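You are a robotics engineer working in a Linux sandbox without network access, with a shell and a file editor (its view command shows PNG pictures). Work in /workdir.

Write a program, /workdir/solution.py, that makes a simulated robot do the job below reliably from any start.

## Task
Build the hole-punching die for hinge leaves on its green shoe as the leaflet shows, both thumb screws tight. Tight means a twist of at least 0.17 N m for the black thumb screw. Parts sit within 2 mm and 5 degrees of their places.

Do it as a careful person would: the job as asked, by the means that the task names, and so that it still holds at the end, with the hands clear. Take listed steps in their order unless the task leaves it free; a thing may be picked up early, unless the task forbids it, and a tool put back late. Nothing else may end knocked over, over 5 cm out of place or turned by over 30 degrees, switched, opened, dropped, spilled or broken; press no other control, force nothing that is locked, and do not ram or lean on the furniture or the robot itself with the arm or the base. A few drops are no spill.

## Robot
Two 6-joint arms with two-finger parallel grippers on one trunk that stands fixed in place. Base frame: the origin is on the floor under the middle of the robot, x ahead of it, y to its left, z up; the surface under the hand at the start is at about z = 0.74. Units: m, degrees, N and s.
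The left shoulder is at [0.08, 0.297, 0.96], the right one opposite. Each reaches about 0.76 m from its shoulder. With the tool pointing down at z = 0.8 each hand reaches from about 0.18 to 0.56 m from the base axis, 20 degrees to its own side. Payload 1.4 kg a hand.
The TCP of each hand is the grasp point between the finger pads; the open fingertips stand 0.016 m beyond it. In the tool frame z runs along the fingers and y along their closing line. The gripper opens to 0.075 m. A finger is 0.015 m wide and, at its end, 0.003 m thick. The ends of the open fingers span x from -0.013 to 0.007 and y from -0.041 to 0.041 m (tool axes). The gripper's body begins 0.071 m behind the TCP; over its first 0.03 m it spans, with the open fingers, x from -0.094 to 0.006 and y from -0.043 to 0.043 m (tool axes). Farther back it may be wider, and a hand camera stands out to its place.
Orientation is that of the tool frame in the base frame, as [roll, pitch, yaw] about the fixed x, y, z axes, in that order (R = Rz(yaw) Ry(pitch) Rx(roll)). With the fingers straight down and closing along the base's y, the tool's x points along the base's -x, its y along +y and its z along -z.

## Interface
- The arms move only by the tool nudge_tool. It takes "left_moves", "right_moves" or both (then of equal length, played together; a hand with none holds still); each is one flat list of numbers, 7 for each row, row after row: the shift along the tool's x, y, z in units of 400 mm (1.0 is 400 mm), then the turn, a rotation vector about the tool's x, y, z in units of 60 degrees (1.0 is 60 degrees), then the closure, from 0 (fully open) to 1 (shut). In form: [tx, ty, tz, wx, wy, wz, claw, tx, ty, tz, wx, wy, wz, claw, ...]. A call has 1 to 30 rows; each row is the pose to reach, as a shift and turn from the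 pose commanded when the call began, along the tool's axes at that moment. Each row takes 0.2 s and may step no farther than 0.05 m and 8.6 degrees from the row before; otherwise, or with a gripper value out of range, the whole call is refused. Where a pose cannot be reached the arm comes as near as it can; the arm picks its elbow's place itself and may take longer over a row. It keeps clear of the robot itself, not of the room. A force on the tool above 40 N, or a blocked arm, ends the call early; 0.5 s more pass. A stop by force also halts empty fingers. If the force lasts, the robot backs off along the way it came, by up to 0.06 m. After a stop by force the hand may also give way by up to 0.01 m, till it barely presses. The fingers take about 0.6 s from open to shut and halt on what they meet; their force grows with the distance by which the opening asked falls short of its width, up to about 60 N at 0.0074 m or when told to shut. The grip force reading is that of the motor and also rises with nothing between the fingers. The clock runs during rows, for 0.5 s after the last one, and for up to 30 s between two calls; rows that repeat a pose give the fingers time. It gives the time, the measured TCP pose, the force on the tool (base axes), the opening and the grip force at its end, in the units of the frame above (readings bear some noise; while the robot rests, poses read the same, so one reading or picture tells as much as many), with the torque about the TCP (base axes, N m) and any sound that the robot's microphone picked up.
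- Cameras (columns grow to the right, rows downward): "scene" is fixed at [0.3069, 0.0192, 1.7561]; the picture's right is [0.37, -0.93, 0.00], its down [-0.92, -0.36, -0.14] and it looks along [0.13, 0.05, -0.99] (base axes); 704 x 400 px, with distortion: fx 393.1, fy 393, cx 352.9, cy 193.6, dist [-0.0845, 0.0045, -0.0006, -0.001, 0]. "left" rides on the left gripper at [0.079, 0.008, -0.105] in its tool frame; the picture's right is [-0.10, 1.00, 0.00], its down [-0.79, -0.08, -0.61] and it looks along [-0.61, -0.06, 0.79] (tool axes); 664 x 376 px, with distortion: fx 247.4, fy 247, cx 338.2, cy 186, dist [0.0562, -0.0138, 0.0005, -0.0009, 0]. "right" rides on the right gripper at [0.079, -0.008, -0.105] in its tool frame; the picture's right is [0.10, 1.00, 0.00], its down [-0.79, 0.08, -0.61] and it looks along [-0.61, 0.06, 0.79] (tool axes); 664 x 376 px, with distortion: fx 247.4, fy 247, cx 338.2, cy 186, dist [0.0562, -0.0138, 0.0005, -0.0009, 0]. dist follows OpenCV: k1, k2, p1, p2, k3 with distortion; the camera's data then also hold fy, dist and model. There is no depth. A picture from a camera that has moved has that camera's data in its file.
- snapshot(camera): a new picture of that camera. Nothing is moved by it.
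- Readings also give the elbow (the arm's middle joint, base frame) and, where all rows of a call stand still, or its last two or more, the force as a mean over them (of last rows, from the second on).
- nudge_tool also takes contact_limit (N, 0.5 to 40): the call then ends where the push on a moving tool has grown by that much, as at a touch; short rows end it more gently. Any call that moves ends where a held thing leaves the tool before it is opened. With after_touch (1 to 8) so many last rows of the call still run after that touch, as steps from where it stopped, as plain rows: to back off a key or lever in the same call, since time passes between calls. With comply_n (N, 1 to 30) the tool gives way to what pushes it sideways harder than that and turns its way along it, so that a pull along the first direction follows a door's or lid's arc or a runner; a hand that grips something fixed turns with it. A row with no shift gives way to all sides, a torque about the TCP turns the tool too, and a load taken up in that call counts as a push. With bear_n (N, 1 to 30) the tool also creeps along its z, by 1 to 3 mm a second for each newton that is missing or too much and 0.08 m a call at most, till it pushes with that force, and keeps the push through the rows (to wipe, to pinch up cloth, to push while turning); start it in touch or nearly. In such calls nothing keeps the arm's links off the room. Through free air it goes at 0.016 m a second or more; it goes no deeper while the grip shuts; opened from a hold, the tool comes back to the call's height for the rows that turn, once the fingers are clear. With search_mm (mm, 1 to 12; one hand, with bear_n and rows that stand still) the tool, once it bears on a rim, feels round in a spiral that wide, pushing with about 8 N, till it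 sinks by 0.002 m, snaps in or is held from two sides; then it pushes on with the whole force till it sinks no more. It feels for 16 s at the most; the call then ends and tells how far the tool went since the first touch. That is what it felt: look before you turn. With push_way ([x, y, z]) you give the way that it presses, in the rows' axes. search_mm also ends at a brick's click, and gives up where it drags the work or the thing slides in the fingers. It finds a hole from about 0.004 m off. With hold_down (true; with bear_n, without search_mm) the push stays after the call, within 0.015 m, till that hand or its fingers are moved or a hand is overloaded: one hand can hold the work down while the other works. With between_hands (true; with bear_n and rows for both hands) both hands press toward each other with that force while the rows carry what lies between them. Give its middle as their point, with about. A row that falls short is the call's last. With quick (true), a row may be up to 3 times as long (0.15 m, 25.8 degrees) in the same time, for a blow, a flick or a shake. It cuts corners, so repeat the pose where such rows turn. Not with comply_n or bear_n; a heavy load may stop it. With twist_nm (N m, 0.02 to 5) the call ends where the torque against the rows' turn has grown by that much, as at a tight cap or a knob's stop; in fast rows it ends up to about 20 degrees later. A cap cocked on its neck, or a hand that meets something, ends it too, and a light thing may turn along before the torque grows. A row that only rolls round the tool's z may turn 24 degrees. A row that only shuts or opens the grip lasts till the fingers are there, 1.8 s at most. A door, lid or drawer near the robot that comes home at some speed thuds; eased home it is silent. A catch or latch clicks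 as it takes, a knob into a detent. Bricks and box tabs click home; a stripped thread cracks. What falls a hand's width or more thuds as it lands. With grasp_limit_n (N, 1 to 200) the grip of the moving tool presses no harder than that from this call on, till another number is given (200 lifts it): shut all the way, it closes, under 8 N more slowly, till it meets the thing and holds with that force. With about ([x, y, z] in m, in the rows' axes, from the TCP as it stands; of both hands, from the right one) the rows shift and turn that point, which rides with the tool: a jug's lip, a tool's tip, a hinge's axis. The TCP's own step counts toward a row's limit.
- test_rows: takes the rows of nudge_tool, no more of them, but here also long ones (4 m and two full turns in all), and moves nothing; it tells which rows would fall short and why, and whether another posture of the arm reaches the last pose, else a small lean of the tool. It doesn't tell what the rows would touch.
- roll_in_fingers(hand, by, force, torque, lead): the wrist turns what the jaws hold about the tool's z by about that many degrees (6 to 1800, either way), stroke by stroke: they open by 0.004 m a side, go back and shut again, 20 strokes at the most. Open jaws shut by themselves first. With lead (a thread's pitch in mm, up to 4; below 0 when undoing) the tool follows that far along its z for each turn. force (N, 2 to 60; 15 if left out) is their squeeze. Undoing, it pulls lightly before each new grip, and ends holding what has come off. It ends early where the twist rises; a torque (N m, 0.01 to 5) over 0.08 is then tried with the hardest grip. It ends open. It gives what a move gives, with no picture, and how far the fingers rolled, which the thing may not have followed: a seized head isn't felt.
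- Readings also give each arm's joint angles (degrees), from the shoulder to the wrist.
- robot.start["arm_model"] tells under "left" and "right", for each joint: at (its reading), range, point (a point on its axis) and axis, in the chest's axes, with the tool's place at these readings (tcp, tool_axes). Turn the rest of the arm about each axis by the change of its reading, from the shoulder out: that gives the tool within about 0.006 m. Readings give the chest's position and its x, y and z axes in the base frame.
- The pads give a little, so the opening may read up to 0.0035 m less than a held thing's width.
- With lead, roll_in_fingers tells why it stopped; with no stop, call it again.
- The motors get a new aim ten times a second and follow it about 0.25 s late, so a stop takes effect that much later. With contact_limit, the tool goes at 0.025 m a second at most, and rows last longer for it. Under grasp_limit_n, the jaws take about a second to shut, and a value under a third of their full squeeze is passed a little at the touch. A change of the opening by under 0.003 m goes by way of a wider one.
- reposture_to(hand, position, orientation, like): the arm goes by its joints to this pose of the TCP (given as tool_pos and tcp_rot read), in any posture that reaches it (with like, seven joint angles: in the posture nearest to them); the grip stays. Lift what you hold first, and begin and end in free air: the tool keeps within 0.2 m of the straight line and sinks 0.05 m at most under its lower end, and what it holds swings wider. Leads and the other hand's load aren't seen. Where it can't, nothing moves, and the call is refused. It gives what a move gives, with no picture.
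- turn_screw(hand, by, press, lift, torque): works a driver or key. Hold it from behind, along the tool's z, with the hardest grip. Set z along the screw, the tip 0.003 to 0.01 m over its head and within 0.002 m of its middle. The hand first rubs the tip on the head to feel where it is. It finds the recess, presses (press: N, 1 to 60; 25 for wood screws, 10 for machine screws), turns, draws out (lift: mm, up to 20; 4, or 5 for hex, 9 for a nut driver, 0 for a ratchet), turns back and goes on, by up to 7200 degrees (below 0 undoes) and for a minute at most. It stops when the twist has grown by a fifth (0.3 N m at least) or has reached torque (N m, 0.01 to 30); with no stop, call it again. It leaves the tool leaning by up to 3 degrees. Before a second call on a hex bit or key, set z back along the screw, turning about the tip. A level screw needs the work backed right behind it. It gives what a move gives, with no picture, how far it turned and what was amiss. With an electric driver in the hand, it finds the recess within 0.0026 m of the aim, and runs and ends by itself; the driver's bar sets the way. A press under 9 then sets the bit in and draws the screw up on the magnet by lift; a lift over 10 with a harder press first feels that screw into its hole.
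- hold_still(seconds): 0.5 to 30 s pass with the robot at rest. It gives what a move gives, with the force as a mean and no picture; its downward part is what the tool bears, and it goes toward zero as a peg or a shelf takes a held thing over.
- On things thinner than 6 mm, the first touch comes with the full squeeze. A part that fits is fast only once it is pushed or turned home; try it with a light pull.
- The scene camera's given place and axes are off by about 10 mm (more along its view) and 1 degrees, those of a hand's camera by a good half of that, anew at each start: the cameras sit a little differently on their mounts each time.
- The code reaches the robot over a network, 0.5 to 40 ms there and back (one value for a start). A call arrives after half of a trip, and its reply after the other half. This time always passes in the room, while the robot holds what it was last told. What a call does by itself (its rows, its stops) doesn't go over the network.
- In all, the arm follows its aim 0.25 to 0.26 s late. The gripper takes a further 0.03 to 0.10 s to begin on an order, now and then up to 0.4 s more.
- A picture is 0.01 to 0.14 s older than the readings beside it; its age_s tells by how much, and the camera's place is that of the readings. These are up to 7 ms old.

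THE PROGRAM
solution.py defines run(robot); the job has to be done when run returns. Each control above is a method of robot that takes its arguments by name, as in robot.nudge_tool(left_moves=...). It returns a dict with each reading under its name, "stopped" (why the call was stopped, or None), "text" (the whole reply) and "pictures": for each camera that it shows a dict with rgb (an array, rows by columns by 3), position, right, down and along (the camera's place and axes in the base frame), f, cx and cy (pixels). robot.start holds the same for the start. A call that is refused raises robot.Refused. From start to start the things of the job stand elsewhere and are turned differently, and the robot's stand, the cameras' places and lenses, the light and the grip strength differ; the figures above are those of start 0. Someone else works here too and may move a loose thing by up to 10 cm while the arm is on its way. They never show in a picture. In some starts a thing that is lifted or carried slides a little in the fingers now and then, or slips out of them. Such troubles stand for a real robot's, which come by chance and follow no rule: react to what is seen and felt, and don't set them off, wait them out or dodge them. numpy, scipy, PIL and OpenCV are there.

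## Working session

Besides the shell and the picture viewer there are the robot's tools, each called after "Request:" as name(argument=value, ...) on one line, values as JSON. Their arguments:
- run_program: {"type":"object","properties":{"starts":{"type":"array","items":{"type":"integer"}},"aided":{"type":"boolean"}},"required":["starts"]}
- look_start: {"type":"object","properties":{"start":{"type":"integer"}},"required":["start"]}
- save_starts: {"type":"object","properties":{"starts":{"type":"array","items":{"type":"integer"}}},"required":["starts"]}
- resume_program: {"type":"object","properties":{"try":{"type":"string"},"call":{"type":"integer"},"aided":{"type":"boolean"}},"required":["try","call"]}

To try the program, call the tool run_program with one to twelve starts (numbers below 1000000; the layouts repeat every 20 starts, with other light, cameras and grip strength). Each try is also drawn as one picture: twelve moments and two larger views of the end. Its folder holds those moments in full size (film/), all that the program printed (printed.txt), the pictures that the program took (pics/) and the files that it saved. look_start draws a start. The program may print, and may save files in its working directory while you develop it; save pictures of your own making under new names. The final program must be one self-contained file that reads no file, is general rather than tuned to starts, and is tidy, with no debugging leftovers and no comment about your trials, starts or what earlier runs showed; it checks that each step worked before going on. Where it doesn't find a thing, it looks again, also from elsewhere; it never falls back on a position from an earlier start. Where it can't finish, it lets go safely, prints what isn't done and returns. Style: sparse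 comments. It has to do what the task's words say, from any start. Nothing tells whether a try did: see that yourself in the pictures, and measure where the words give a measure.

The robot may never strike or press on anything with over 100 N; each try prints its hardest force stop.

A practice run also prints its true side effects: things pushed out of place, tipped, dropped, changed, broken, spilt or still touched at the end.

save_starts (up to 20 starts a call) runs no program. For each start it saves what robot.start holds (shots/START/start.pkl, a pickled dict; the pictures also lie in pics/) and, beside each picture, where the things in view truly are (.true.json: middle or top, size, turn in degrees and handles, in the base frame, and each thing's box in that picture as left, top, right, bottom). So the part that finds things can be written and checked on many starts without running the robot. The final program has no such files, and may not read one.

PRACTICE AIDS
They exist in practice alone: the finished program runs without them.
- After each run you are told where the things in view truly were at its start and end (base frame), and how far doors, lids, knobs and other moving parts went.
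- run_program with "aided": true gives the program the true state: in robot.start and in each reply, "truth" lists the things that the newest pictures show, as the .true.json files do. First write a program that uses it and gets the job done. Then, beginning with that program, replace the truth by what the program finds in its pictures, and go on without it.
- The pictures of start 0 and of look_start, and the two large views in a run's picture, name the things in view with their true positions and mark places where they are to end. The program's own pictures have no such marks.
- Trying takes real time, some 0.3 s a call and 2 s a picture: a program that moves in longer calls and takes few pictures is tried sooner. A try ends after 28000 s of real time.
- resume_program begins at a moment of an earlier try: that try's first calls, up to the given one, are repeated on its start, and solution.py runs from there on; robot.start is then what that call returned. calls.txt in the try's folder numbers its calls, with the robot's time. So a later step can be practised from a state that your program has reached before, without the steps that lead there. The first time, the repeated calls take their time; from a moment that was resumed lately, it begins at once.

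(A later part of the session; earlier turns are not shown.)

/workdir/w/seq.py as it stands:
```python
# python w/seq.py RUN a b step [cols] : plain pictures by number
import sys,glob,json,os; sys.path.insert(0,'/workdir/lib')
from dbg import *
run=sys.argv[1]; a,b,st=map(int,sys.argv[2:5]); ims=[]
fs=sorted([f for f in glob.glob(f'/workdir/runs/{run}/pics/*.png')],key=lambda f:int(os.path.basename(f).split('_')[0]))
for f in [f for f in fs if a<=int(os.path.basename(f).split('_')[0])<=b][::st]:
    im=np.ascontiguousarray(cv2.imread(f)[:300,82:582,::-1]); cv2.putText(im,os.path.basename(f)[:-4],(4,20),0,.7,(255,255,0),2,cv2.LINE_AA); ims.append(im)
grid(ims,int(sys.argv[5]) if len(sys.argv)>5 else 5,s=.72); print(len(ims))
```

Request:
run_program(starts=[164,165,166,167,168,169,170,171,174,177,181,182], aided=false)

```text
start 164: the program ran to its end; ended at 1618 s after 911 calls; force stops 0; side effects: none; picture: runs/036_start164/film.png
truly, at the start (base frame, m): guide pillar middle [0.585, 0.28, 0.794], turned -90.0 degrees; dowel middle [0.585, 0.17, 0.766], turned -90.0 degrees; red die spring middle [0.372, 0.045, 0.763], turned -43.0 degrees; guide pillar middle [0.585, 0.22, 0.794], turned -90.0 degrees; dowel middle [0.585, 0.125, 0.766], turned -90.0 degrees; red die spring middle [0.33, -0.185, 0.763], turned -7.0 degrees; black die plate middle [0.47, -0.345, 0.763], turned -90.0 degrees; gold die bush middle [0.435, -0.037, 0.749], turned -37.0 degrees; hole punch middle [0.652, 0.049, 0.76], turned 71.0 degrees; gold die bush middle [0.706, -0.126, 0.749], turned -147.0 degrees; hole punch middle [0.413, 0.227, 0.76], turned 99.0 degrees; gold die bush middle [0.646, -0.152, 0.749], turned 46.0 degrees; hole punch middle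 [0.491, -0.093, 0.76], turned 46.0 degrees; silver punch plate middle [0.537, -0.349, 0.763], turned -90.0 degrees; blue top plate middle [0.429, -0.153, 0.747], turned 97.0 degrees; black thumb screw middle [0.41, 0.304, 0.759], turned 178.0 degrees
truly, at the end (base frame, m): guide pillar middle [0.554, -0.147, 0.791], turned -124.0 degrees; dowel middle [0.555, -0.121, 0.763], turned -124.0 degrees; red die spring middle [0.554, -0.148, 0.785], turned -76.0 degrees; guide pillar middle [0.556, -0.003, 0.791], turned -124.0 degrees; dowel middle [0.555, -0.029, 0.763], turned -101.0 degrees; red die spring middle [0.555, -0.004, 0.785], turned 0.0 degrees; black die plate middle [0.554, -0.075, 0.767], turned -90.0 degrees; gold die bush middle [0.555, -0.075, 0.771], turned -53.0 degrees; gold die bush middle [0.555, -0.101, 0.771], turned -124.0 degrees; gold die bush middle [0.554, -0.049, 0.771], turned 88.0 degrees; silver punch plate middle [0.555, -0.075, 0.813], turned -91.0 degrees; blue top plate middle [0.554, -0.075, 0.825], turned -91.0 degrees; black thumb screw middle [0.554, -0.121, 0.832], turned 113.0 degrees; black thumb screw middle [0.556, -0.029, 0.832], turned 116.0 degrees
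The die is built and both screws are tight.

start 165: the program ran to its end; ended at 1552 s after 910 calls; force stops 0; side effects: none; picture: runs/036_start165/film.png
truly, at the start (base frame, m): guide pillar middle [0.435, 0.28, 0.794], turned -90.0 degrees; dowel middle [0.435, 0.17, 0.766], turned -90.0 degrees; red die spring middle [0.499, 0.148, 0.763], turned 155.0 degrees; guide pillar middle [0.435, 0.22, 0.794], turned -90.0 degrees; dowel middle [0.435, 0.125, 0.766], turned -90.0 degrees; red die spring middle [0.209, 0.048, 0.763], turned 14.0 degrees; black die plate middle [0.354, -0.352, 0.763], turned -81.0 degrees; gold die bush middle [0.241, -0.124, 0.749], turned 70.0 degrees; hole punch middle [0.496, 0.208, 0.76], turned 21.0 degrees; gold die bush middle [0.244, -0.034, 0.749], turned -177.0 degrees; hole punch middle [0.297, 0.157, 0.76], turned 59.0 degrees; gold die bush middle [0.453, 0.093, 0.749], turned -48.0 degrees; hole punch middle [0.21, 0.105, 0.76], turned 62.0 degrees; silver punch plate middle [0.448, -0.337, 0.763], turned -87.0 degrees; blue top plate middle [0.292, -0.156, 0.747], turned -81.0 degrees; black thumb screw middle [0.624, 0.248, 0.759], turned 84.0 degrees
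truly, at the end (base frame, m): guide pillar middle [0.404, -0.147, 0.791], turned -137.0 degrees; dowel middle [0.405, -0.121, 0.763], turned -124.0 degrees; red die spring middle [0.406, -0.003, 0.785], turned 135.0 degrees; guide pillar middle [0.405, -0.003, 0.791], turned -124.0 degrees; dowel middle [0.405, -0.029, 0.763], turned -102.0 degrees; red die spring middle [0.404, -0.147, 0.785], turned 25.0 degrees; black die plate middle [0.404, -0.075, 0.767], turned 90.0 degrees; gold die bush middle [0.404, -0.049, 0.771], turned 121.0 degrees; gold die bush middle [0.405, -0.075, 0.771], turned 160.0 degrees; gold die bush middle [0.404, -0.101, 0.771], turned -39.0 degrees; silver punch plate middle [0.405, -0.075, 0.813], turned 89.0 degrees; blue top plate middle [0.405, -0.075, 0.825], turned -91.0 degrees; black thumb screw middle [0.404, -0.121, 0.832], turned 11.0 degrees; black thumb screw middle [0.406, -0.029, 0.832], turned -78.0 degrees; door leaf middle [0.6, 0.65, 0.798], turned 90.0 degrees
Setback with the spring at -72 mm: the spring is not where it should be.
Setback with the spring at -72 mm: the spring is not home.
The die is built and both screws are tight.

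start 166: the program ran to its end; ended at 1660 s after 951 calls; force stops 0; side effects: none; picture: runs/036_start166/film.png
truly, at the start (base frame, m): guide pillar middle [0.435, 0.23, 0.794], turned -90.0 degrees; dowel middle [0.435, 0.12, 0.766], turned -90.0 degrees; red die spring middle [0.243, 0.178, 0.763], turned -78.0 degrees; guide pillar middle [0.435, 0.17, 0.794], turned -90.0 degrees; dowel middle [0.435, 0.075, 0.766], turned -90.0 degrees; red die spring middle [0.532, -0.045, 0.763], turned 110.0 degrees; black die plate middle [0.322, -0.397, 0.763], turned -91.0 degrees; gold die bush middle [0.31, -0.181, 0.749], turned -56.0 degrees; hole punch middle [0.224, -0.058, 0.76], turned 107.0 degrees; gold die bush middle [0.272, 0.089, 0.749], turned 135.0 degrees; hole punch middle [0.328, -0.133, 0.76], turned 15.0 degrees; gold die bush middle [0.276, -0.144, 0.749], turned -112.0 degrees; hole punch middle [0.279, -0.012, 0.76], turned 104.0 degrees; silver punch plate middle [0.389, -0.386, 0.763], turned -89.0 degrees; blue top plate middle [0.492, -0.294, 0.758], turned -121.0 degrees; black thumb screw middle [0.237, 0.007, 0.759], turned -121.0 degrees
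truly, at the end (base frame, m): guide pillar middle [0.405, -0.053, 0.791], turned -125.0 degrees; dowel middle [0.405, -0.171, 0.763], turned -127.0 degrees; red die spring middle [0.404, -0.198, 0.785], turned -113.0 degrees; guide pillar middle [0.405, -0.197, 0.791], turned -124.0 degrees; dowel middle [0.405, -0.079, 0.763], turned -108.0 degrees; red die spring middle [0.405, -0.054, 0.785], turned 115.0 degrees; black die plate middle [0.404, -0.126, 0.767], turned 90.0 degrees; gold die bush middle [0.404, -0.1, 0.771], turned -5.0 degrees; gold die bush middle [0.404, -0.152, 0.771], turned 150.0 degrees; gold die bush middle [0.404, -0.126, 0.771], turned -122.0 degrees; silver punch plate middle [0.405, -0.125, 0.813], turned 90.0 degrees; blue top plate middle [0.405, -0.125, 0.825], turned -90.0 degrees; black thumb screw middle [0.405, -0.079, 0.832], turned -157.0 degrees; black thumb screw middle [0.405, -0.171, 0.832], turned 7.0 degrees; door leaf middle [0.6, 0.6, 0.798], turned 90.0 degrees; steel pivot pin middle [0.495, 0.735, 0.786], turned -90.0 degrees
Setback with the spring at -72 mm: the spring is not where it should be.
Setback with the spring at -72 mm: the arm fell short.
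Setback with tightening the screw at 46 mm: stopped in row 4 (right hand): the held thing left the tool; the commanded pose is now the measured one.
Setback with tightening the screw at 46 mm: stopped in row 7 (right hand): the held thing left the tool; the commanded pose is now the measured one.
The die is built and both screws are tight.

start 167: the program ran to its end; ended at 1654 s after 970 calls; force stops 0; side effects: none; picture: runs/036_start167/film.png
truly, at the start (base frame, m): guide pillar middle [0.485, 0.38, 0.794], turned -90.0 degrees; dowel middle [0.485, 0.27, 0.766], turned -90.0 degrees; red die spring middle [0.331, -0.075, 0.763], turned 151.0 degrees; guide pillar middle [0.485, 0.32, 0.794], turned -90.0 degrees; dowel middle [0.485, 0.225, 0.766], turned -90.0 degrees; red die spring middle [0.558, 0.074, 0.763], turned -164.0 degrees; black die plate middle [0.37, -0.245, 0.763], turned -90.0 degrees; gold die bush middle [0.269, -0.271, 0.749], turned -157.0 degrees; hole punch middle [0.256, 0.305, 0.76], turned -60.0 degrees; gold die bush middle [0.279, 0.129, 0.749], turned 82.0 degrees; hole punch middle [0.323, 0.141, 0.76], turned 178.0 degrees; gold die bush middle [0.393, 0.083, 0.749], turned -36.0 degrees; hole punch middle [0.319, -0.023, 0.76], turned 173.0 degrees; silver punch plate middle [0.442, -0.243, 0.763], turned -100.0 degrees; blue top plate middle [0.579, -0.141, 0.752], turned -81.0 degrees; black thumb screw middle [0.502, 0.108, 0.764], turned -140.0 degrees
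truly, at the end (base frame, m): guide pillar middle [0.455, 0.097, 0.791], turned -125.0 degrees; dowel middle [0.455, -0.021, 0.763], turned -136.0 degrees; red die spring middle [0.456, 0.097, 0.785], turned -179.0 degrees; guide pillar middle [0.454, -0.047, 0.791], turned -142.0 degrees; dowel middle [0.455, 0.071, 0.763], turned -116.0 degrees; red die spring middle [0.454, -0.047, 0.785], turned -166.0 degrees; black die plate middle [0.454, 0.025, 0.767], turned -90.0 degrees; gold die bush middle [0.454, -0.001, 0.771], turned -122.0 degrees; gold die bush middle [0.455, 0.025, 0.771], turned 59.0 degrees; gold die bush middle [0.454, 0.051, 0.771], turned -132.0 degrees; silver punch plate middle [0.455, 0.025, 0.813], turned -91.0 degrees; blue top plate middle [0.455, 0.025, 0.825], turned 89.0 degrees; black thumb screw middle [0.454, -0.021, 0.832], turned 133.0 degrees; black thumb screw middle [0.456, 0.071, 0.832], turned -21.0 degrees
Setback with tightening the screw at -46 mm: stopped in row 9 (right hand): the held thing left the tool; the commanded pose is now the measured one.
The die is built and both screws are tight.

start 168: the program ran to its end; ended at 1498 s after 866 calls; force stops 0; side effects: none; picture: runs/036_start168/film.png
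truly, at the start (base frame, m): guide pillar middle [0.535, 0.28, 0.794], turned -90.0 degrees; dowel middle [0.535, 0.17, 0.766], turned -90.0 degrees; red die spring middle [0.318, 0.278, 0.763], turned 143.0 degrees; guide pillar middle [0.535, 0.22, 0.794], turned -90.0 degrees; dowel middle [0.535, 0.125, 0.766], turned -90.0 degrees; red die spring middle [0.598, -0.044, 0.763], turned -108.0 degrees; black die plate middle [0.421, -0.334, 0.763], turned -93.0 degrees; gold die bush middle [0.416, -0.167, 0.749], turned 76.0 degrees; hole punch middle [0.393, 0.009, 0.76], turned -176.0 degrees; gold die bush middle [0.367, -0.092, 0.749], turned 62.0 degrees; hole punch middle [0.425, -0.062, 0.76], turned 52.0 degrees; gold die bush middle [0.59, -0.179, 0.749], turned 137.0 degrees; hole punch middle [0.636, 0.078, 0.76], turned 154.0 degrees; silver punch plate middle [0.491, -0.353, 0.763], turned -89.0 degrees; blue top plate middle [0.574, -0.32, 0.765], turned 74.0 degrees; black thumb screw middle [0.3, 0.135, 0.759], turned 7.0 degrees
truly, at the end (base frame, m): guide pillar middle [0.505, -0.147, 0.791], turned -125.0 degrees; dowel middle [0.505, -0.121, 0.763], turned -136.0 degrees; red die spring middle [0.505, -0.003, 0.785], turned 78.0 degrees; guide pillar middle [0.505, -0.003, 0.791], turned -116.0 degrees; dowel middle [0.505, -0.029, 0.763], turned -122.0 degrees; red die spring middle [0.505, -0.147, 0.785], turned -118.0 degrees; black die plate middle [0.504, -0.075, 0.767], turned 90.0 degrees; gold die bush middle [0.504, -0.075, 0.771], turned 87.0 degrees; gold die bush middle [0.504, -0.049, 0.771], turned 98.0 degrees; gold die bush middle [0.504, -0.101, 0.771], turned 178.0 degrees; silver punch plate middle [0.505, -0.075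, 0.813], turned 89.0 degrees; blue top plate middle [0.505, -0.075, 0.825], turned 89.0 degrees; black thumb screw middle [0.506, -0.029, 0.832], turned -21.0 degrees; black thumb screw middle [0.505, -0.121, 0.832], turned 85.0 degrees
Setback with the spring at 72 mm: the arm fell short.
The die is built and both screws are tight.

start 169: the program ran to its end; ended at 1551 s after 908 calls; force stops 0; side effects: none; picture: runs/036_start169/film.png
truly, at the start (base frame, m): guide pillar middle [0.535, 0.38, 0.794], turned -90.0 degrees; dowel middle [0.535, 0.27, 0.766], turned -90.0 degrees; red die spring middle [0.584, 0.168, 0.763], turned 42.0 degrees; guide pillar middle [0.535, 0.32, 0.794], turned -90.0 degrees; dowel middle [0.535, 0.225, 0.766], turned -90.0 degrees; red die spring middle [0.317, 0.0, 0.763], turned 137.0 degrees; black die plate middle [0.436, -0.241, 0.763], turned -92.0 degrees; gold die bush middle [0.445, -0.134, 0.749], turned 30.0 degrees; hole punch middle [0.369, 0.304, 0.76], turned 125.0 degrees; gold die bush middle [0.38, 0.112, 0.749], turned 116.0 degrees; hole punch middle [0.672, 0.09, 0.76], turned -102.0 degrees; gold die bush middle [0.403, 0.034, 0.749], turned -111.0 degrees; hole punch middle [0.362, -0.003, 0.76], turned -153.0 degrees; silver punch plate middle [0.512, -0.238, 0.763], turned -87.0 degrees; blue top plate middle [0.337, -0.217, 0.752], turned -106.0 degrees; black thumb screw middle [0.603, 0.039, 0.759], turned 70.0 degrees
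truly, at the end (base frame, m): guide pillar middle [0.505, 0.097, 0.791], turned -125.0 degrees; dowel middle [0.505, 0.071, 0.763], turned -122.0 degrees; red die spring middle [0.504, -0.047, 0.785], turned 13.0 degrees; guide pillar middle [0.504, -0.047, 0.791], turned -125.0 degrees; dowel middle [0.505, -0.021, 0.763], turned -116.0 degrees; red die spring middle [0.505, 0.098, 0.785], turned 163.0 degrees; black die plate middle [0.505, 0.025, 0.767], turned -90.0 degrees; gold die bush middle [0.505, -0.001, 0.771], turned 59.0 degrees; gold die bush middle [0.505, 0.025, 0.771], turned 114.0 degrees; gold die bush middle [0.505, 0.051, 0.771], turned -140.0 degrees; silver punch plate middle [0.505, 0.026, 0.813], turned -91.0 degrees; blue top plate middle [0.505, 0.026, 0.825], turned -91.0 degrees; black thumb screw middle [0.504, -0.02, 0.832], turned 65.0 degrees; black thumb screw middle [0.505, 0.072, 0.832], turned -69.0 degrees
Setback with tightening the screw at -46 mm: the hand has met something.
The die is built and both screws are tight.

start 170: the program ran to its end; ended at 1753 s after 1013 calls; force stops 1, the hardest at 40 N; side effects: none; picture: runs/036_start170/film.png
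truly, at the start (base frame, m): guide pillar middle [0.535, 0.28, 0.794], turned -90.0 degrees; dowel middle [0.535, 0.17, 0.766], turned -90.0 degrees; red die spring middle [0.572, 0.173, 0.763], turned 124.0 degrees; guide pillar middle [0.535, 0.22, 0.794], turned -90.0 degrees; dowel middle [0.535, 0.125, 0.766], turned -90.0 degrees; red die spring middle [0.624, 0.053, 0.763], turned 158.0 degrees; black die plate middle [0.416, -0.345, 0.763], turned -89.0 degrees; gold die bush middle [0.281, -0.212, 0.749], turned -157.0 degrees; hole punch middle [0.367, 0.024, 0.76], turned 139.0 degrees; gold die bush middle [0.334, -0.299, 0.749], turned 57.0 degrees; hole punch middle [0.596, 0.113, 0.76], turned -179.0 degrees; gold die bush middle [0.385, -0.096, 0.749], turned -116.0 degrees; hole punch middle [0.672, 0.154, 0.76], turned 144.0 degrees; silver punch plate middle [0.5, -0.34, 0.763], turned -92.0 degrees; blue top plate middle [0.333, -0.199, 0.747], turned -87.0 degrees; black thumb screw middle [0.362, -0.017, 0.759], turned -33.0 degrees
truly, at the end (base frame, m): guide pillar middle [0.505, -0.147, 0.791], turned -122.0 degrees; dowel middle [0.505, -0.121, 0.763], turned -124.0 degrees; red die spring middle [0.506, -0.003, 0.785], turned 99.0 degrees; guide pillar middle [0.505, -0.003, 0.791], turned -122.0 degrees; dowel middle [0.505, -0.029, 0.763], turned -101.0 degrees; red die spring middle [0.504, -0.147, 0.785], turned -178.0 degrees; black die plate middle [0.504, -0.076, 0.767], turned -90.0 degrees; gold die bush middle [0.504, -0.05, 0.771], turned -116.0 degrees; gold die bush middle [0.504, -0.102, 0.771], turned -152.0 degrees; gold die bush middle [0.505, -0.076, 0.771], turned -120.0 degrees; silver punch plate middle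 [0.505, -0.075, 0.813], turned -90.0 degrees; blue top plate middle [0.505, -0.074, 0.825], turned 90.0 degrees; black thumb screw middle [0.505, -0.121, 0.832], turned -71.0 degrees; black thumb screw middle [0.505, -0.029, 0.832], turned 149.0 degrees
Setback with the bush at 26 mm: stopped in row 2 (right hand): the force on the tool passed its limit at 40 N (the readings are from after the stop); the commanded pose is now the measured one.
The die is built and both screws are tight.

start 171: the program ran to its end; ended at 1484 s after 843 calls; force stops 0; side effects: none; picture: runs/036_start171/film.png
truly, at the start (base frame, m): guide pillar middle [0.485, 0.23, 0.794], turned -90.0 degrees; dowel middle [0.485, 0.12, 0.766], turned -90.0 degrees; red die spring middle [0.291, -0.092, 0.763], turned -96.0 degrees; guide pillar middle [0.485, 0.17, 0.794], turned -90.0 degrees; dowel middle [0.485, 0.075, 0.766], turned -90.0 degrees; red die spring middle [0.553, -0.115, 0.763], turned -178.0 degrees; black die plate middle [0.376, -0.404, 0.763], turned -86.0 degrees; gold die bush middle [0.257, -0.308, 0.749], turned -71.0 degrees; hole punch middle [0.343, 0.004, 0.76], turned -117.0 degrees; gold die bush middle [0.389, 0.034, 0.749], turned 39.0 degrees; hole punch middle [0.409, 0.293, 0.76], turned -75.0 degrees; gold die bush middle [0.266, -0.194, 0.749], turned 46.0 degrees; hole punch middle [0.282, -0.13, 0.76], turned 151.0 degrees; silver punch plate middle [0.445, -0.395, 0.763], turned -90.0 degrees; blue top plate middle [0.574, -0.406, 0.76], turned 9.0 degrees; black thumb screw middle [0.313, 0.15, 0.759], turned -30.0 degrees
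truly, at the end (base frame, m): guide pillar middle [0.456, -0.053, 0.791], turned -125.0 degrees; dowel middle [0.455, -0.171, 0.763], turned -124.0 degrees; red die spring middle [0.455, -0.053, 0.785], turned -103.0 degrees; guide pillar middle [0.455, -0.197, 0.791], turned -125.0 degrees; dowel middle [0.455, -0.079, 0.763], turned -102.0 degrees; red die spring middle [0.454, -0.197, 0.785], turned 165.0 degrees; black die plate middle [0.454, -0.126, 0.767], turned 90.0 degrees; gold die bush middle [0.455, -0.1, 0.771], turned 37.0 degrees; gold die bush middle [0.454, -0.152, 0.771], turned 45.0 degrees; gold die bush middle [0.454, -0.126, 0.771], turned 41.0 degrees; silver punch plate middle [0.455, -0.125, 0.813], turned 89.0 degrees; blue top plate middle [0.455, -0.125, 0.825], turned 89.0 degrees; black thumb screw middle [0.456, -0.079, 0.832], turned -80.0 degrees; black thumb screw middle [0.455, -0.171, 0.832], turned -53.0 degrees
The die is built and both screws are tight.

start 174: the program ran to its end; ended at 1608 s after 943 calls; force stops 0; side effects: none; picture: runs/036_start174/film.png
truly, at the start (base frame, m): guide pillar middle [0.485, 0.43, 0.794], turned -90.0 degrees; dowel middle [0.485, 0.32, 0.766], turned -90.0 degrees; red die spring middle [0.337, 0.417, 0.763], turned 92.0 degrees; guide pillar middle [0.485, 0.37, 0.794], turned -90.0 degrees; dowel middle [0.485, 0.275, 0.766], turned -90.0 degrees; red die spring middle [0.344, 0.209, 0.763], turned 44.0 degrees; black die plate middle [0.368, -0.204, 0.763], turned -89.0 degrees; gold die bush middle [0.327, 0.05, 0.749], turned -120.0 degrees; hole punch middle [0.624, 0.147, 0.76], turned -111.0 degrees; gold die bush middle [0.352, 0.001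, 0.749], turned -87.0 degrees; hole punch middle [0.301, 0.108, 0.76], turned 90.0 degrees; gold die bush middle [0.258, 0.249, 0.749], turned 158.0 degrees; hole punch middle [0.581, 0.236, 0.76], turned 73.0 degrees; silver punch plate middle [0.438, -0.194, 0.763], turned -83.0 degrees; blue top plate middle [0.304, -0.085, 0.747], turned 90.0 degrees; black thumb screw middle [0.399, 0.24, 0.759], turned -167.0 degrees
truly, at the end (base frame, m): guide pillar middle [0.454, 0.003, 0.791], turned -147.0 degrees; dowel middle [0.455, 0.029, 0.763], turned -78.0 degrees; red die spring middle [0.456, 0.147, 0.785], turned 49.0 degrees; guide pillar middle [0.455, 0.147, 0.791], turned -125.0 degrees; red die spring middle [0.454, 0.003, 0.785], turned 19.0 degrees; black die plate middle [0.454, 0.075, 0.767], turned -90.0 degrees; gold die bush middle [0.454, 0.049, 0.771], turned -116.0 degrees; gold die bush middle [0.454, 0.075, 0.771], turned -150.0 degrees; silver punch plate middle [0.455, 0.075, 0.813], turned -91.0 degrees; blue top plate middle [0.455, 0.076, 0.825], turned 89.0 degrees; black thumb screw middle [0.454, 0.029, 0.832], turned 145.0 degrees; black thumb screw middle [0.455, 0.121, 0.832], turned 22.0 degrees
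The die is built and both screws are tight.

start 177: the program ran to its end; ended at 1691 s after 974 calls; force stops 0; side effects: none; picture: runs/036_start177/film.png
truly, at the start (base frame, m): guide pillar middle [0.535, 0.43, 0.794], turned -90.0 degrees; dowel middle [0.535, 0.32, 0.766], turned -90.0 degrees; red die spring middle [0.363, 0.091, 0.763], turned -158.0 degrees; guide pillar middle [0.535, 0.37, 0.794], turned -90.0 degrees; dowel middle [0.535, 0.275, 0.766], turned -90.0 degrees; red die spring middle [0.364, 0.272, 0.763], turned -26.0 degrees; black die plate middle [0.44, -0.169, 0.763], turned -91.0 degrees; gold die bush middle [0.351, 0.035, 0.749], turned -174.0 degrees; hole punch middle [0.634, 0.251, 0.76], turned 140.0 degrees; gold die bush middle [0.428, 0.008, 0.749], turned 1.0 degrees; hole punch middle [0.738, 0.294, 0.76], turned 108.0 degrees; gold die bush middle [0.335, -0.16, 0.749], turned -176.0 degrees; hole punch middle [0.632, 0.363, 0.76], turned 151.0 degrees; silver punch plate middle [0.514, -0.186, 0.763], turned -90.0 degrees; blue top plate middle [0.628, -0.183, 0.753], turned 87.0 degrees; black thumb screw middle [0.37, 0.178, 0.759], turned 10.0 degrees
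truly, at the end (base frame, m): guide pillar middle [0.505, 0.003, 0.791], turned -146.0 degrees; dowel middle [0.505, 0.121, 0.763], turned -110.0 degrees; red die spring middle [0.504, 0.003, 0.785], turned -163.0 degrees; guide pillar middle [0.506, 0.147, 0.791], turned -99.0 degrees; dowel middle [0.505, 0.029, 0.763], turned -121.0 degrees; red die spring middle [0.506, 0.147, 0.785], turned -48.0 degrees; black die plate middle [0.505, 0.075, 0.767], turned -90.0 degrees; gold die bush middle [0.505, 0.075, 0.771], turned -160.0 degrees; gold die bush middle [0.505, 0.101, 0.771], turned -29.0 degrees; gold die bush middle [0.505, 0.049, 0.771], turned -145.0 degrees; silver punch plate middle [0.505, 0.075, 0.813], turned -91.0 degrees; blue top plate middle [0.505, 0.075, 0.825], turned 89.0 degrees; black thumb screw middle [0.505, 0.029, 0.832], turned -28.0 degrees; black thumb screw middle [0.506, 0.121, 0.832], turned -62.0 degrees
Setback with the pillar at 72 mm: stopped in row 7 (left hand): the held thing left the tool; the commanded pose is now the measured one.
Setback with the pillar at 72 mm: the pillar is not where it should be.
Setback with the top plate at 0 mm: the arm fell short.
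Setback with the top plate at 0 mm: stopped in row 8 (left hand): the held thing left the tool; the commanded pose is now the measured one.
Setback with the top plate at 0 mm: the top plate is not where it should be.
The die is built and both screws are tight.

start 181: the program ran to its end; ended at 1899 s after 1120 calls; force stops 0; side effects: none; picture: runs/036_start181/film.png
truly, at the start (base frame, m): guide pillar middle [0.535, 0.43, 0.794], turned -90.0 degrees; dowel middle [0.535, 0.32, 0.766], turned -90.0 degrees; red die spring middle [0.412, -0.059, 0.763], turned -103.0 degrees; guide pillar middle [0.535, 0.37, 0.794], turned -90.0 degrees; dowel middle [0.535, 0.275, 0.766], turned -90.0 degrees; red die spring middle [0.61, 0.448, 0.763], turned 81.0 degrees; black die plate middle [0.413, -0.188, 0.763], turned -90.0 degrees; gold die bush middle [0.45, 0.246, 0.749], turned -151.0 degrees; hole punch middle [0.329, 0.395, 0.76], turned -32.0 degrees; gold die bush middle [0.621, 0.061, 0.749], turned 54.0 degrees; hole punch middle [0.551, 0.04, 0.765], turned -52.0 degrees; gold die bush middle [0.313, -0.121, 0.749], turned 12.0 degrees; hole punch middle [0.544, 0.231, 0.745], turned -106.0 degrees; silver punch plate middle [0.506, -0.193, 0.763], turned -82.0 degrees; blue top plate middle [0.346, -0.005, 0.747], turned -80.0 degrees; black thumb screw middle [0.387, 0.159, 0.759], turned 117.0 degrees
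truly, at the end (base frame, m): guide pillar middle [0.504, 0.003, 0.791], turned -146.0 degrees; dowel middle [0.505, 0.029, 0.763], turned -124.0 degrees; red die spring middle [0.505, 0.147, 0.785], turned -76.0 degrees; guide pillar middle [0.505, 0.147, 0.791], turned -125.0 degrees; dowel middle [0.505, 0.121, 0.763], turned -123.0 degrees; red die spring middle [0.504, 0.003, 0.785], turned 37.0 degrees; black die plate middle [0.504, 0.075, 0.767], turned -90.0 degrees; gold die bush middle [0.505, 0.049, 0.771], turned 12.0 degrees; gold die bush middle [0.505, 0.101, 0.771], turned 46.0 degrees; gold die bush middle [0.504, 0.075, 0.771], turned 41.0 degrees; silver punch plate middle [0.504, 0.076, 0.813], turned -91.0 degrees; blue top plate middle [0.504, 0.076, 0.825], turned -91.0 degrees; black thumb screw middle [0.505, 0.122, 0.832], turned 103.0 degrees; black thumb screw middle [0.503, 0.03, 0.832], turned 155.0 degrees
The die is built and both screws are tight.

start 182: the program ran to its end; ended at 1628 s after 915 calls; force stops 0; side effects: none; picture: runs/036_start182/film.png
truly, at the start (base frame, m): guide pillar middle [0.535, 0.33, 0.794], turned -90.0 degrees; dowel middle [0.535, 0.22, 0.766], turned -90.0 degrees; red die spring middle [0.33, -0.011, 0.763], turned -46.0 degrees; guide pillar middle [0.535, 0.27, 0.794], turned -90.0 degrees; dowel middle [0.535, 0.175, 0.766], turned -90.0 degrees; red die spring middle [0.403, -0.031, 0.763], turned -69.0 degrees; black die plate middle [0.419, -0.283, 0.763], turned -91.0 degrees; gold die bush middle [0.365, -0.104, 0.749], turned 28.0 degrees; hole punch middle [0.3, 0.191, 0.76], turned 68.0 degrees; gold die bush middle [0.398, -0.07, 0.749], turned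 90.0 degrees; hole punch middle [0.379, 0.102, 0.76], turned 179.0 degrees; gold die bush middle [0.322, -0.076, 0.749], turned -135.0 degrees; hole punch middle [0.463, 0.123, 0.76], turned -142.0 degrees; silver punch plate middle [0.486, -0.303, 0.763], turned -91.0 degrees; blue top plate middle [0.59, -0.125, 0.752], turned 65.0 degrees; black thumb screw middle [0.345, 0.235, 0.759], turned 117.0 degrees
truly, at the end (base frame, m): guide pillar middle [0.505, 0.047, 0.791], turned -125.0 degrees; dowel middle [0.505, 0.021, 0.763], turned -124.0 degrees; red die spring middle [0.505, 0.047, 0.785], turned -21.0 degrees; guide pillar middle [0.504, -0.097, 0.791], turned -125.0 degrees; dowel middle [0.505, -0.071, 0.763], turned -116.0 degrees; red die spring middle [0.504, -0.097, 0.785], turned -85.0 degrees; black die plate middle [0.505, -0.026, 0.767], turned -90.0 degrees; gold die bush middle [0.505, -0.026, 0.771], turned 33.0 degrees; gold die bush middle [0.505, -0.052, 0.771], turned 92.0 degrees; gold die bush middle [0.504, 0.0, 0.771], turned -101.0 degrees; silver punch plate middle [0.505, -0.024, 0.813], turned 89.0 degrees; blue top plate middle [0.504, -0.025, 0.825], turned 89.0 degrees; black thumb screw middle [0.505, 0.022, 0.832], turned 71.0 degrees; black thumb screw middle [0.504, -0.07, 0.832], turned -86.0 degrees
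Setback with the punch at 0 mm: stopped in row 8 (right hand): the held thing left the tool; the commanded pose is now the measured one.
Setback with the punch at 0 mm: the punch is not where it should be.
The die is built and both screws are tight.
```

```bash
cd /workdir; python w/heads.py 036; cp w/a.png w/heads036.png; python w/lower.py 036 174; cp w/a.png w/low.png
for s in 170 177 182 169 166 165; do echo == $s; awk '{printf "%s:%.1f:%s ", $1,$2-p,substr($4,1,4); p=$2; if ($4 ~ /^repo/) printf "<<<<< "} END{print ""}' runs/036_start$s/calls.txt | grep -o "\([0-9]*:[0-9.]*:[a-z]* \)\{7\}<<<<< " ; done
```

```text
== 170
221:0.1:snap 222:0.0:snap 223:3.1:nudg 224:1.5:nudg 225:0.8:nudg 226:1.1:nudg 227:0.8:repo <<<<< 
== 177
252:0.0:snap 253:3.8:nudg 254:0.0:snap 255:1.3:nudg 256:2.2:nudg 257:0.4:test 258:0.7:repo <<<<< 
542:1.1:nudg 543:0.0:snap 544:0.0:snap 545:1.9:nudg 546:0.4:test 547:1.2:nudg 548:0.7:repo <<<<< 
554:1.2:nudg 555:1.7:nudg 556:0.0:snap 557:0.1:test 558:2.0:nudg 559:1.0:test 560:0.7:repo <<<<< 
== 182
369:0.0:snap 370:3.5:nudg 371:0.0:snap 372:1.4:nudg 373:2.6:nudg 374:0.6:test 375:0.8:repo <<<<< 
== 169
== 166
325:6.5:nudg 326:0.8:nudg 327:0.0:snap 328:1.0:test 329:4.6:nudg 330:5.1:nudg 331:1.0:repo <<<<< 
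810:1.8:nudg 811:2.1:nudg 812:2.3:nudg 813:1.3:nudg 814:1.1:nudg 815:1.4:nudg 816:0.7:repo <<<<< 
833:0.0:snap 834:1.6:nudg 835:2.1:nudg 836:1.8:nudg 837:1.1:nudg 838:1.3:nudg 839:0.7:repo <<<<< 
== 165
```

View /workdir/w/heads036.png

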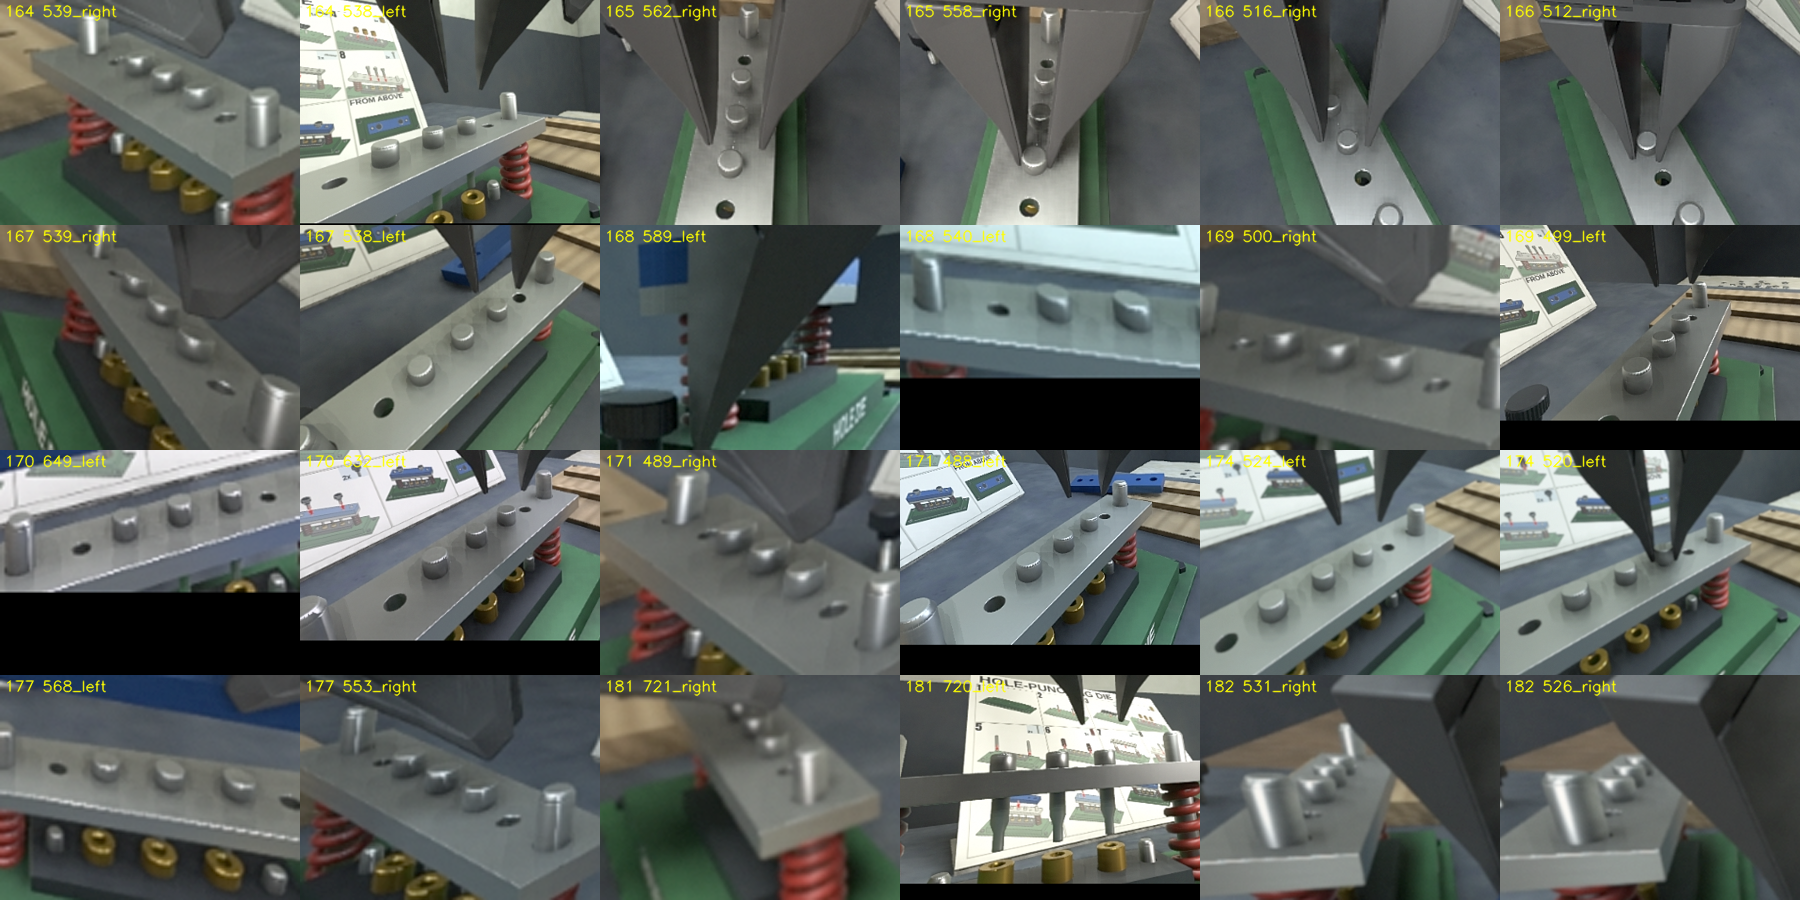

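View /workdir/w/low.png

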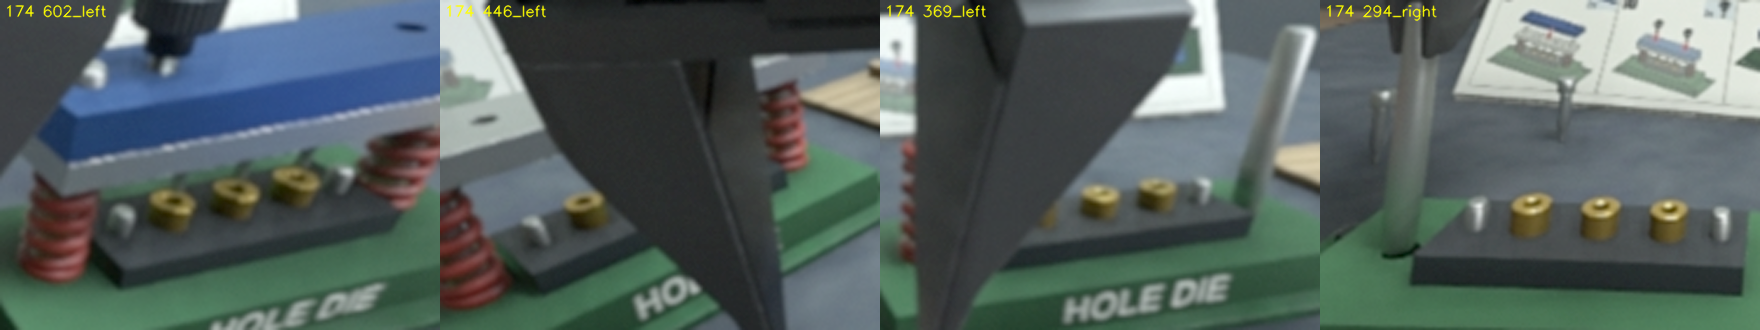

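```bash
cd /workdir; python w/seq.py 036_start166 512 545 1 5; cp w/a.png w/p166.png; python w/seq.py 036_start168 515 545 1 5; cp w/a.png w/p168.png; python - <<'EOF'
import cv2,numpy as np
a,b=cv2.imread('/workdir/w/p166.png'),cv2.imread('/workdir/w/p168.png'); cv2.imwrite('/workdir/w/p166.png',np.vstack([a,b]))
EOF
python w/seq.py 036_start170 205 262 1 5; cp w/a.png w/p170.png; python w/seq.py 036_start177 552 625 1 6; cp w/a.png w/p177.png; awk '$1>205 && $1<260 {printf "%s:%.1f:%s ", $1,$2-p,substr($4,1,4)} {p=$2} END{print ""}' runs/036_start170/calls.txt;  awk '$1>535 && $1<610 {printf "%s:%.1f:%s ", $1,$2-p,substr($4,1,4)} {p=$2} END{print ""}' runs/036_start177/calls.txt
```

```text
12
9
17
20
206:3.6:nudg 207:0.0:snap 208:1.4:nudg 209:2.1:nudg 210:0.1:snap 211:0.1:test 212:6.0:nudg 213:5.2:nudg 214:0.1:test 215:6.4:nudg 216:0.0:snap 217:0.0:snap 218:3.4:nudg 219:1.5:nudg 220:1.1:nudg 221:0.1:snap 222:0.0:snap 223:3.1:nudg 224:1.5:nudg 225:0.8:nudg 226:1.1:nudg 227:0.8:repo 228:0.0:test 229:2.8:nudg 230:0.2:test 231:3.9:nudg 232:0.1:snap 233:0.0:snap 234:3.5:nudg 235:1.5:nudg 236:1.2:nudg 237:0.0:snap 238:0.0:snap 239:3.1:nudg 240:1.5:nudg 241:1.2:nudg 242:0.0:snap 243:0.0:snap 244:3.1:nudg 245:1.5:nudg 246:1.4:nudg 247:1.5:nudg 248:1.1:nudg 249:0.1:snap 250:0.0:snap 251:1.4:nudg 252:1.6:nudg 253:0.1:snap 254:0.0:snap 255:0.5:test 256:6.7:nudg 257:1.5:nudg 258:0.0:snap 259:3.7:nudg 
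536:3.6:nudg 537:1.5:nudg 538:0.0:snap 539:0.0:snap 540:1.9:nudg 541:1.5:nudg 542:1.1:nudg 543:0.0:snap 544:0.0:snap 545:1.9:nudg 546:0.4:test 547:1.2:nudg 548:0.7:repo 549:5.6:nudg 550:5.9:nudg 551:0.0:snap 552:3.4:nudg 553:0.0:snap 554:1.2:nudg 555:1.7:nudg 556:0.0:snap 557:0.1:test 558:2.0:nudg 559:1.0:test 560:0.7:repo 561:4.4:nudg 562:0.0:snap 563:0.0:test 564:4.8:nudg 565:6.3:nudg 566:0.0:snap 567:0.0:test 568:5.8:nudg 569:6.0:nudg 570:0.0:snap 571:0.9:test 572:6.6:nudg 573:1.6:nudg 574:0.0:snap 575:3.3:nudg 576:3.2:nudg 577:0.0:snap 578:1.3:nudg 579:2.1:nudg 580:0.0:snap 581:0.1:test 582:4.8:nudg 583:0.1:test 584:6.4:nudg 585:0.0:snap 586:0.0:snap 587:3.2:nudg 588:1.5:nudg 589:1.2:nudg 590:0.0:snap 591:0.0:snap 592:3.0:nudg 593:1.5:nudg 594:1.3:nudg 595:1.6:nudg 596:1.1:nudg 597:0.0:snap 598:0.0:snap 599:1.2:nudg 600:1.8:nudg 601:0.0:snap 602:0.0:snap 603:0.4:test 604:6.0:nudg 605:4.8:nudg 606:0.0:snap 607:3.4:nudg 608:0.0:snap 609:1.4:nudg 
```

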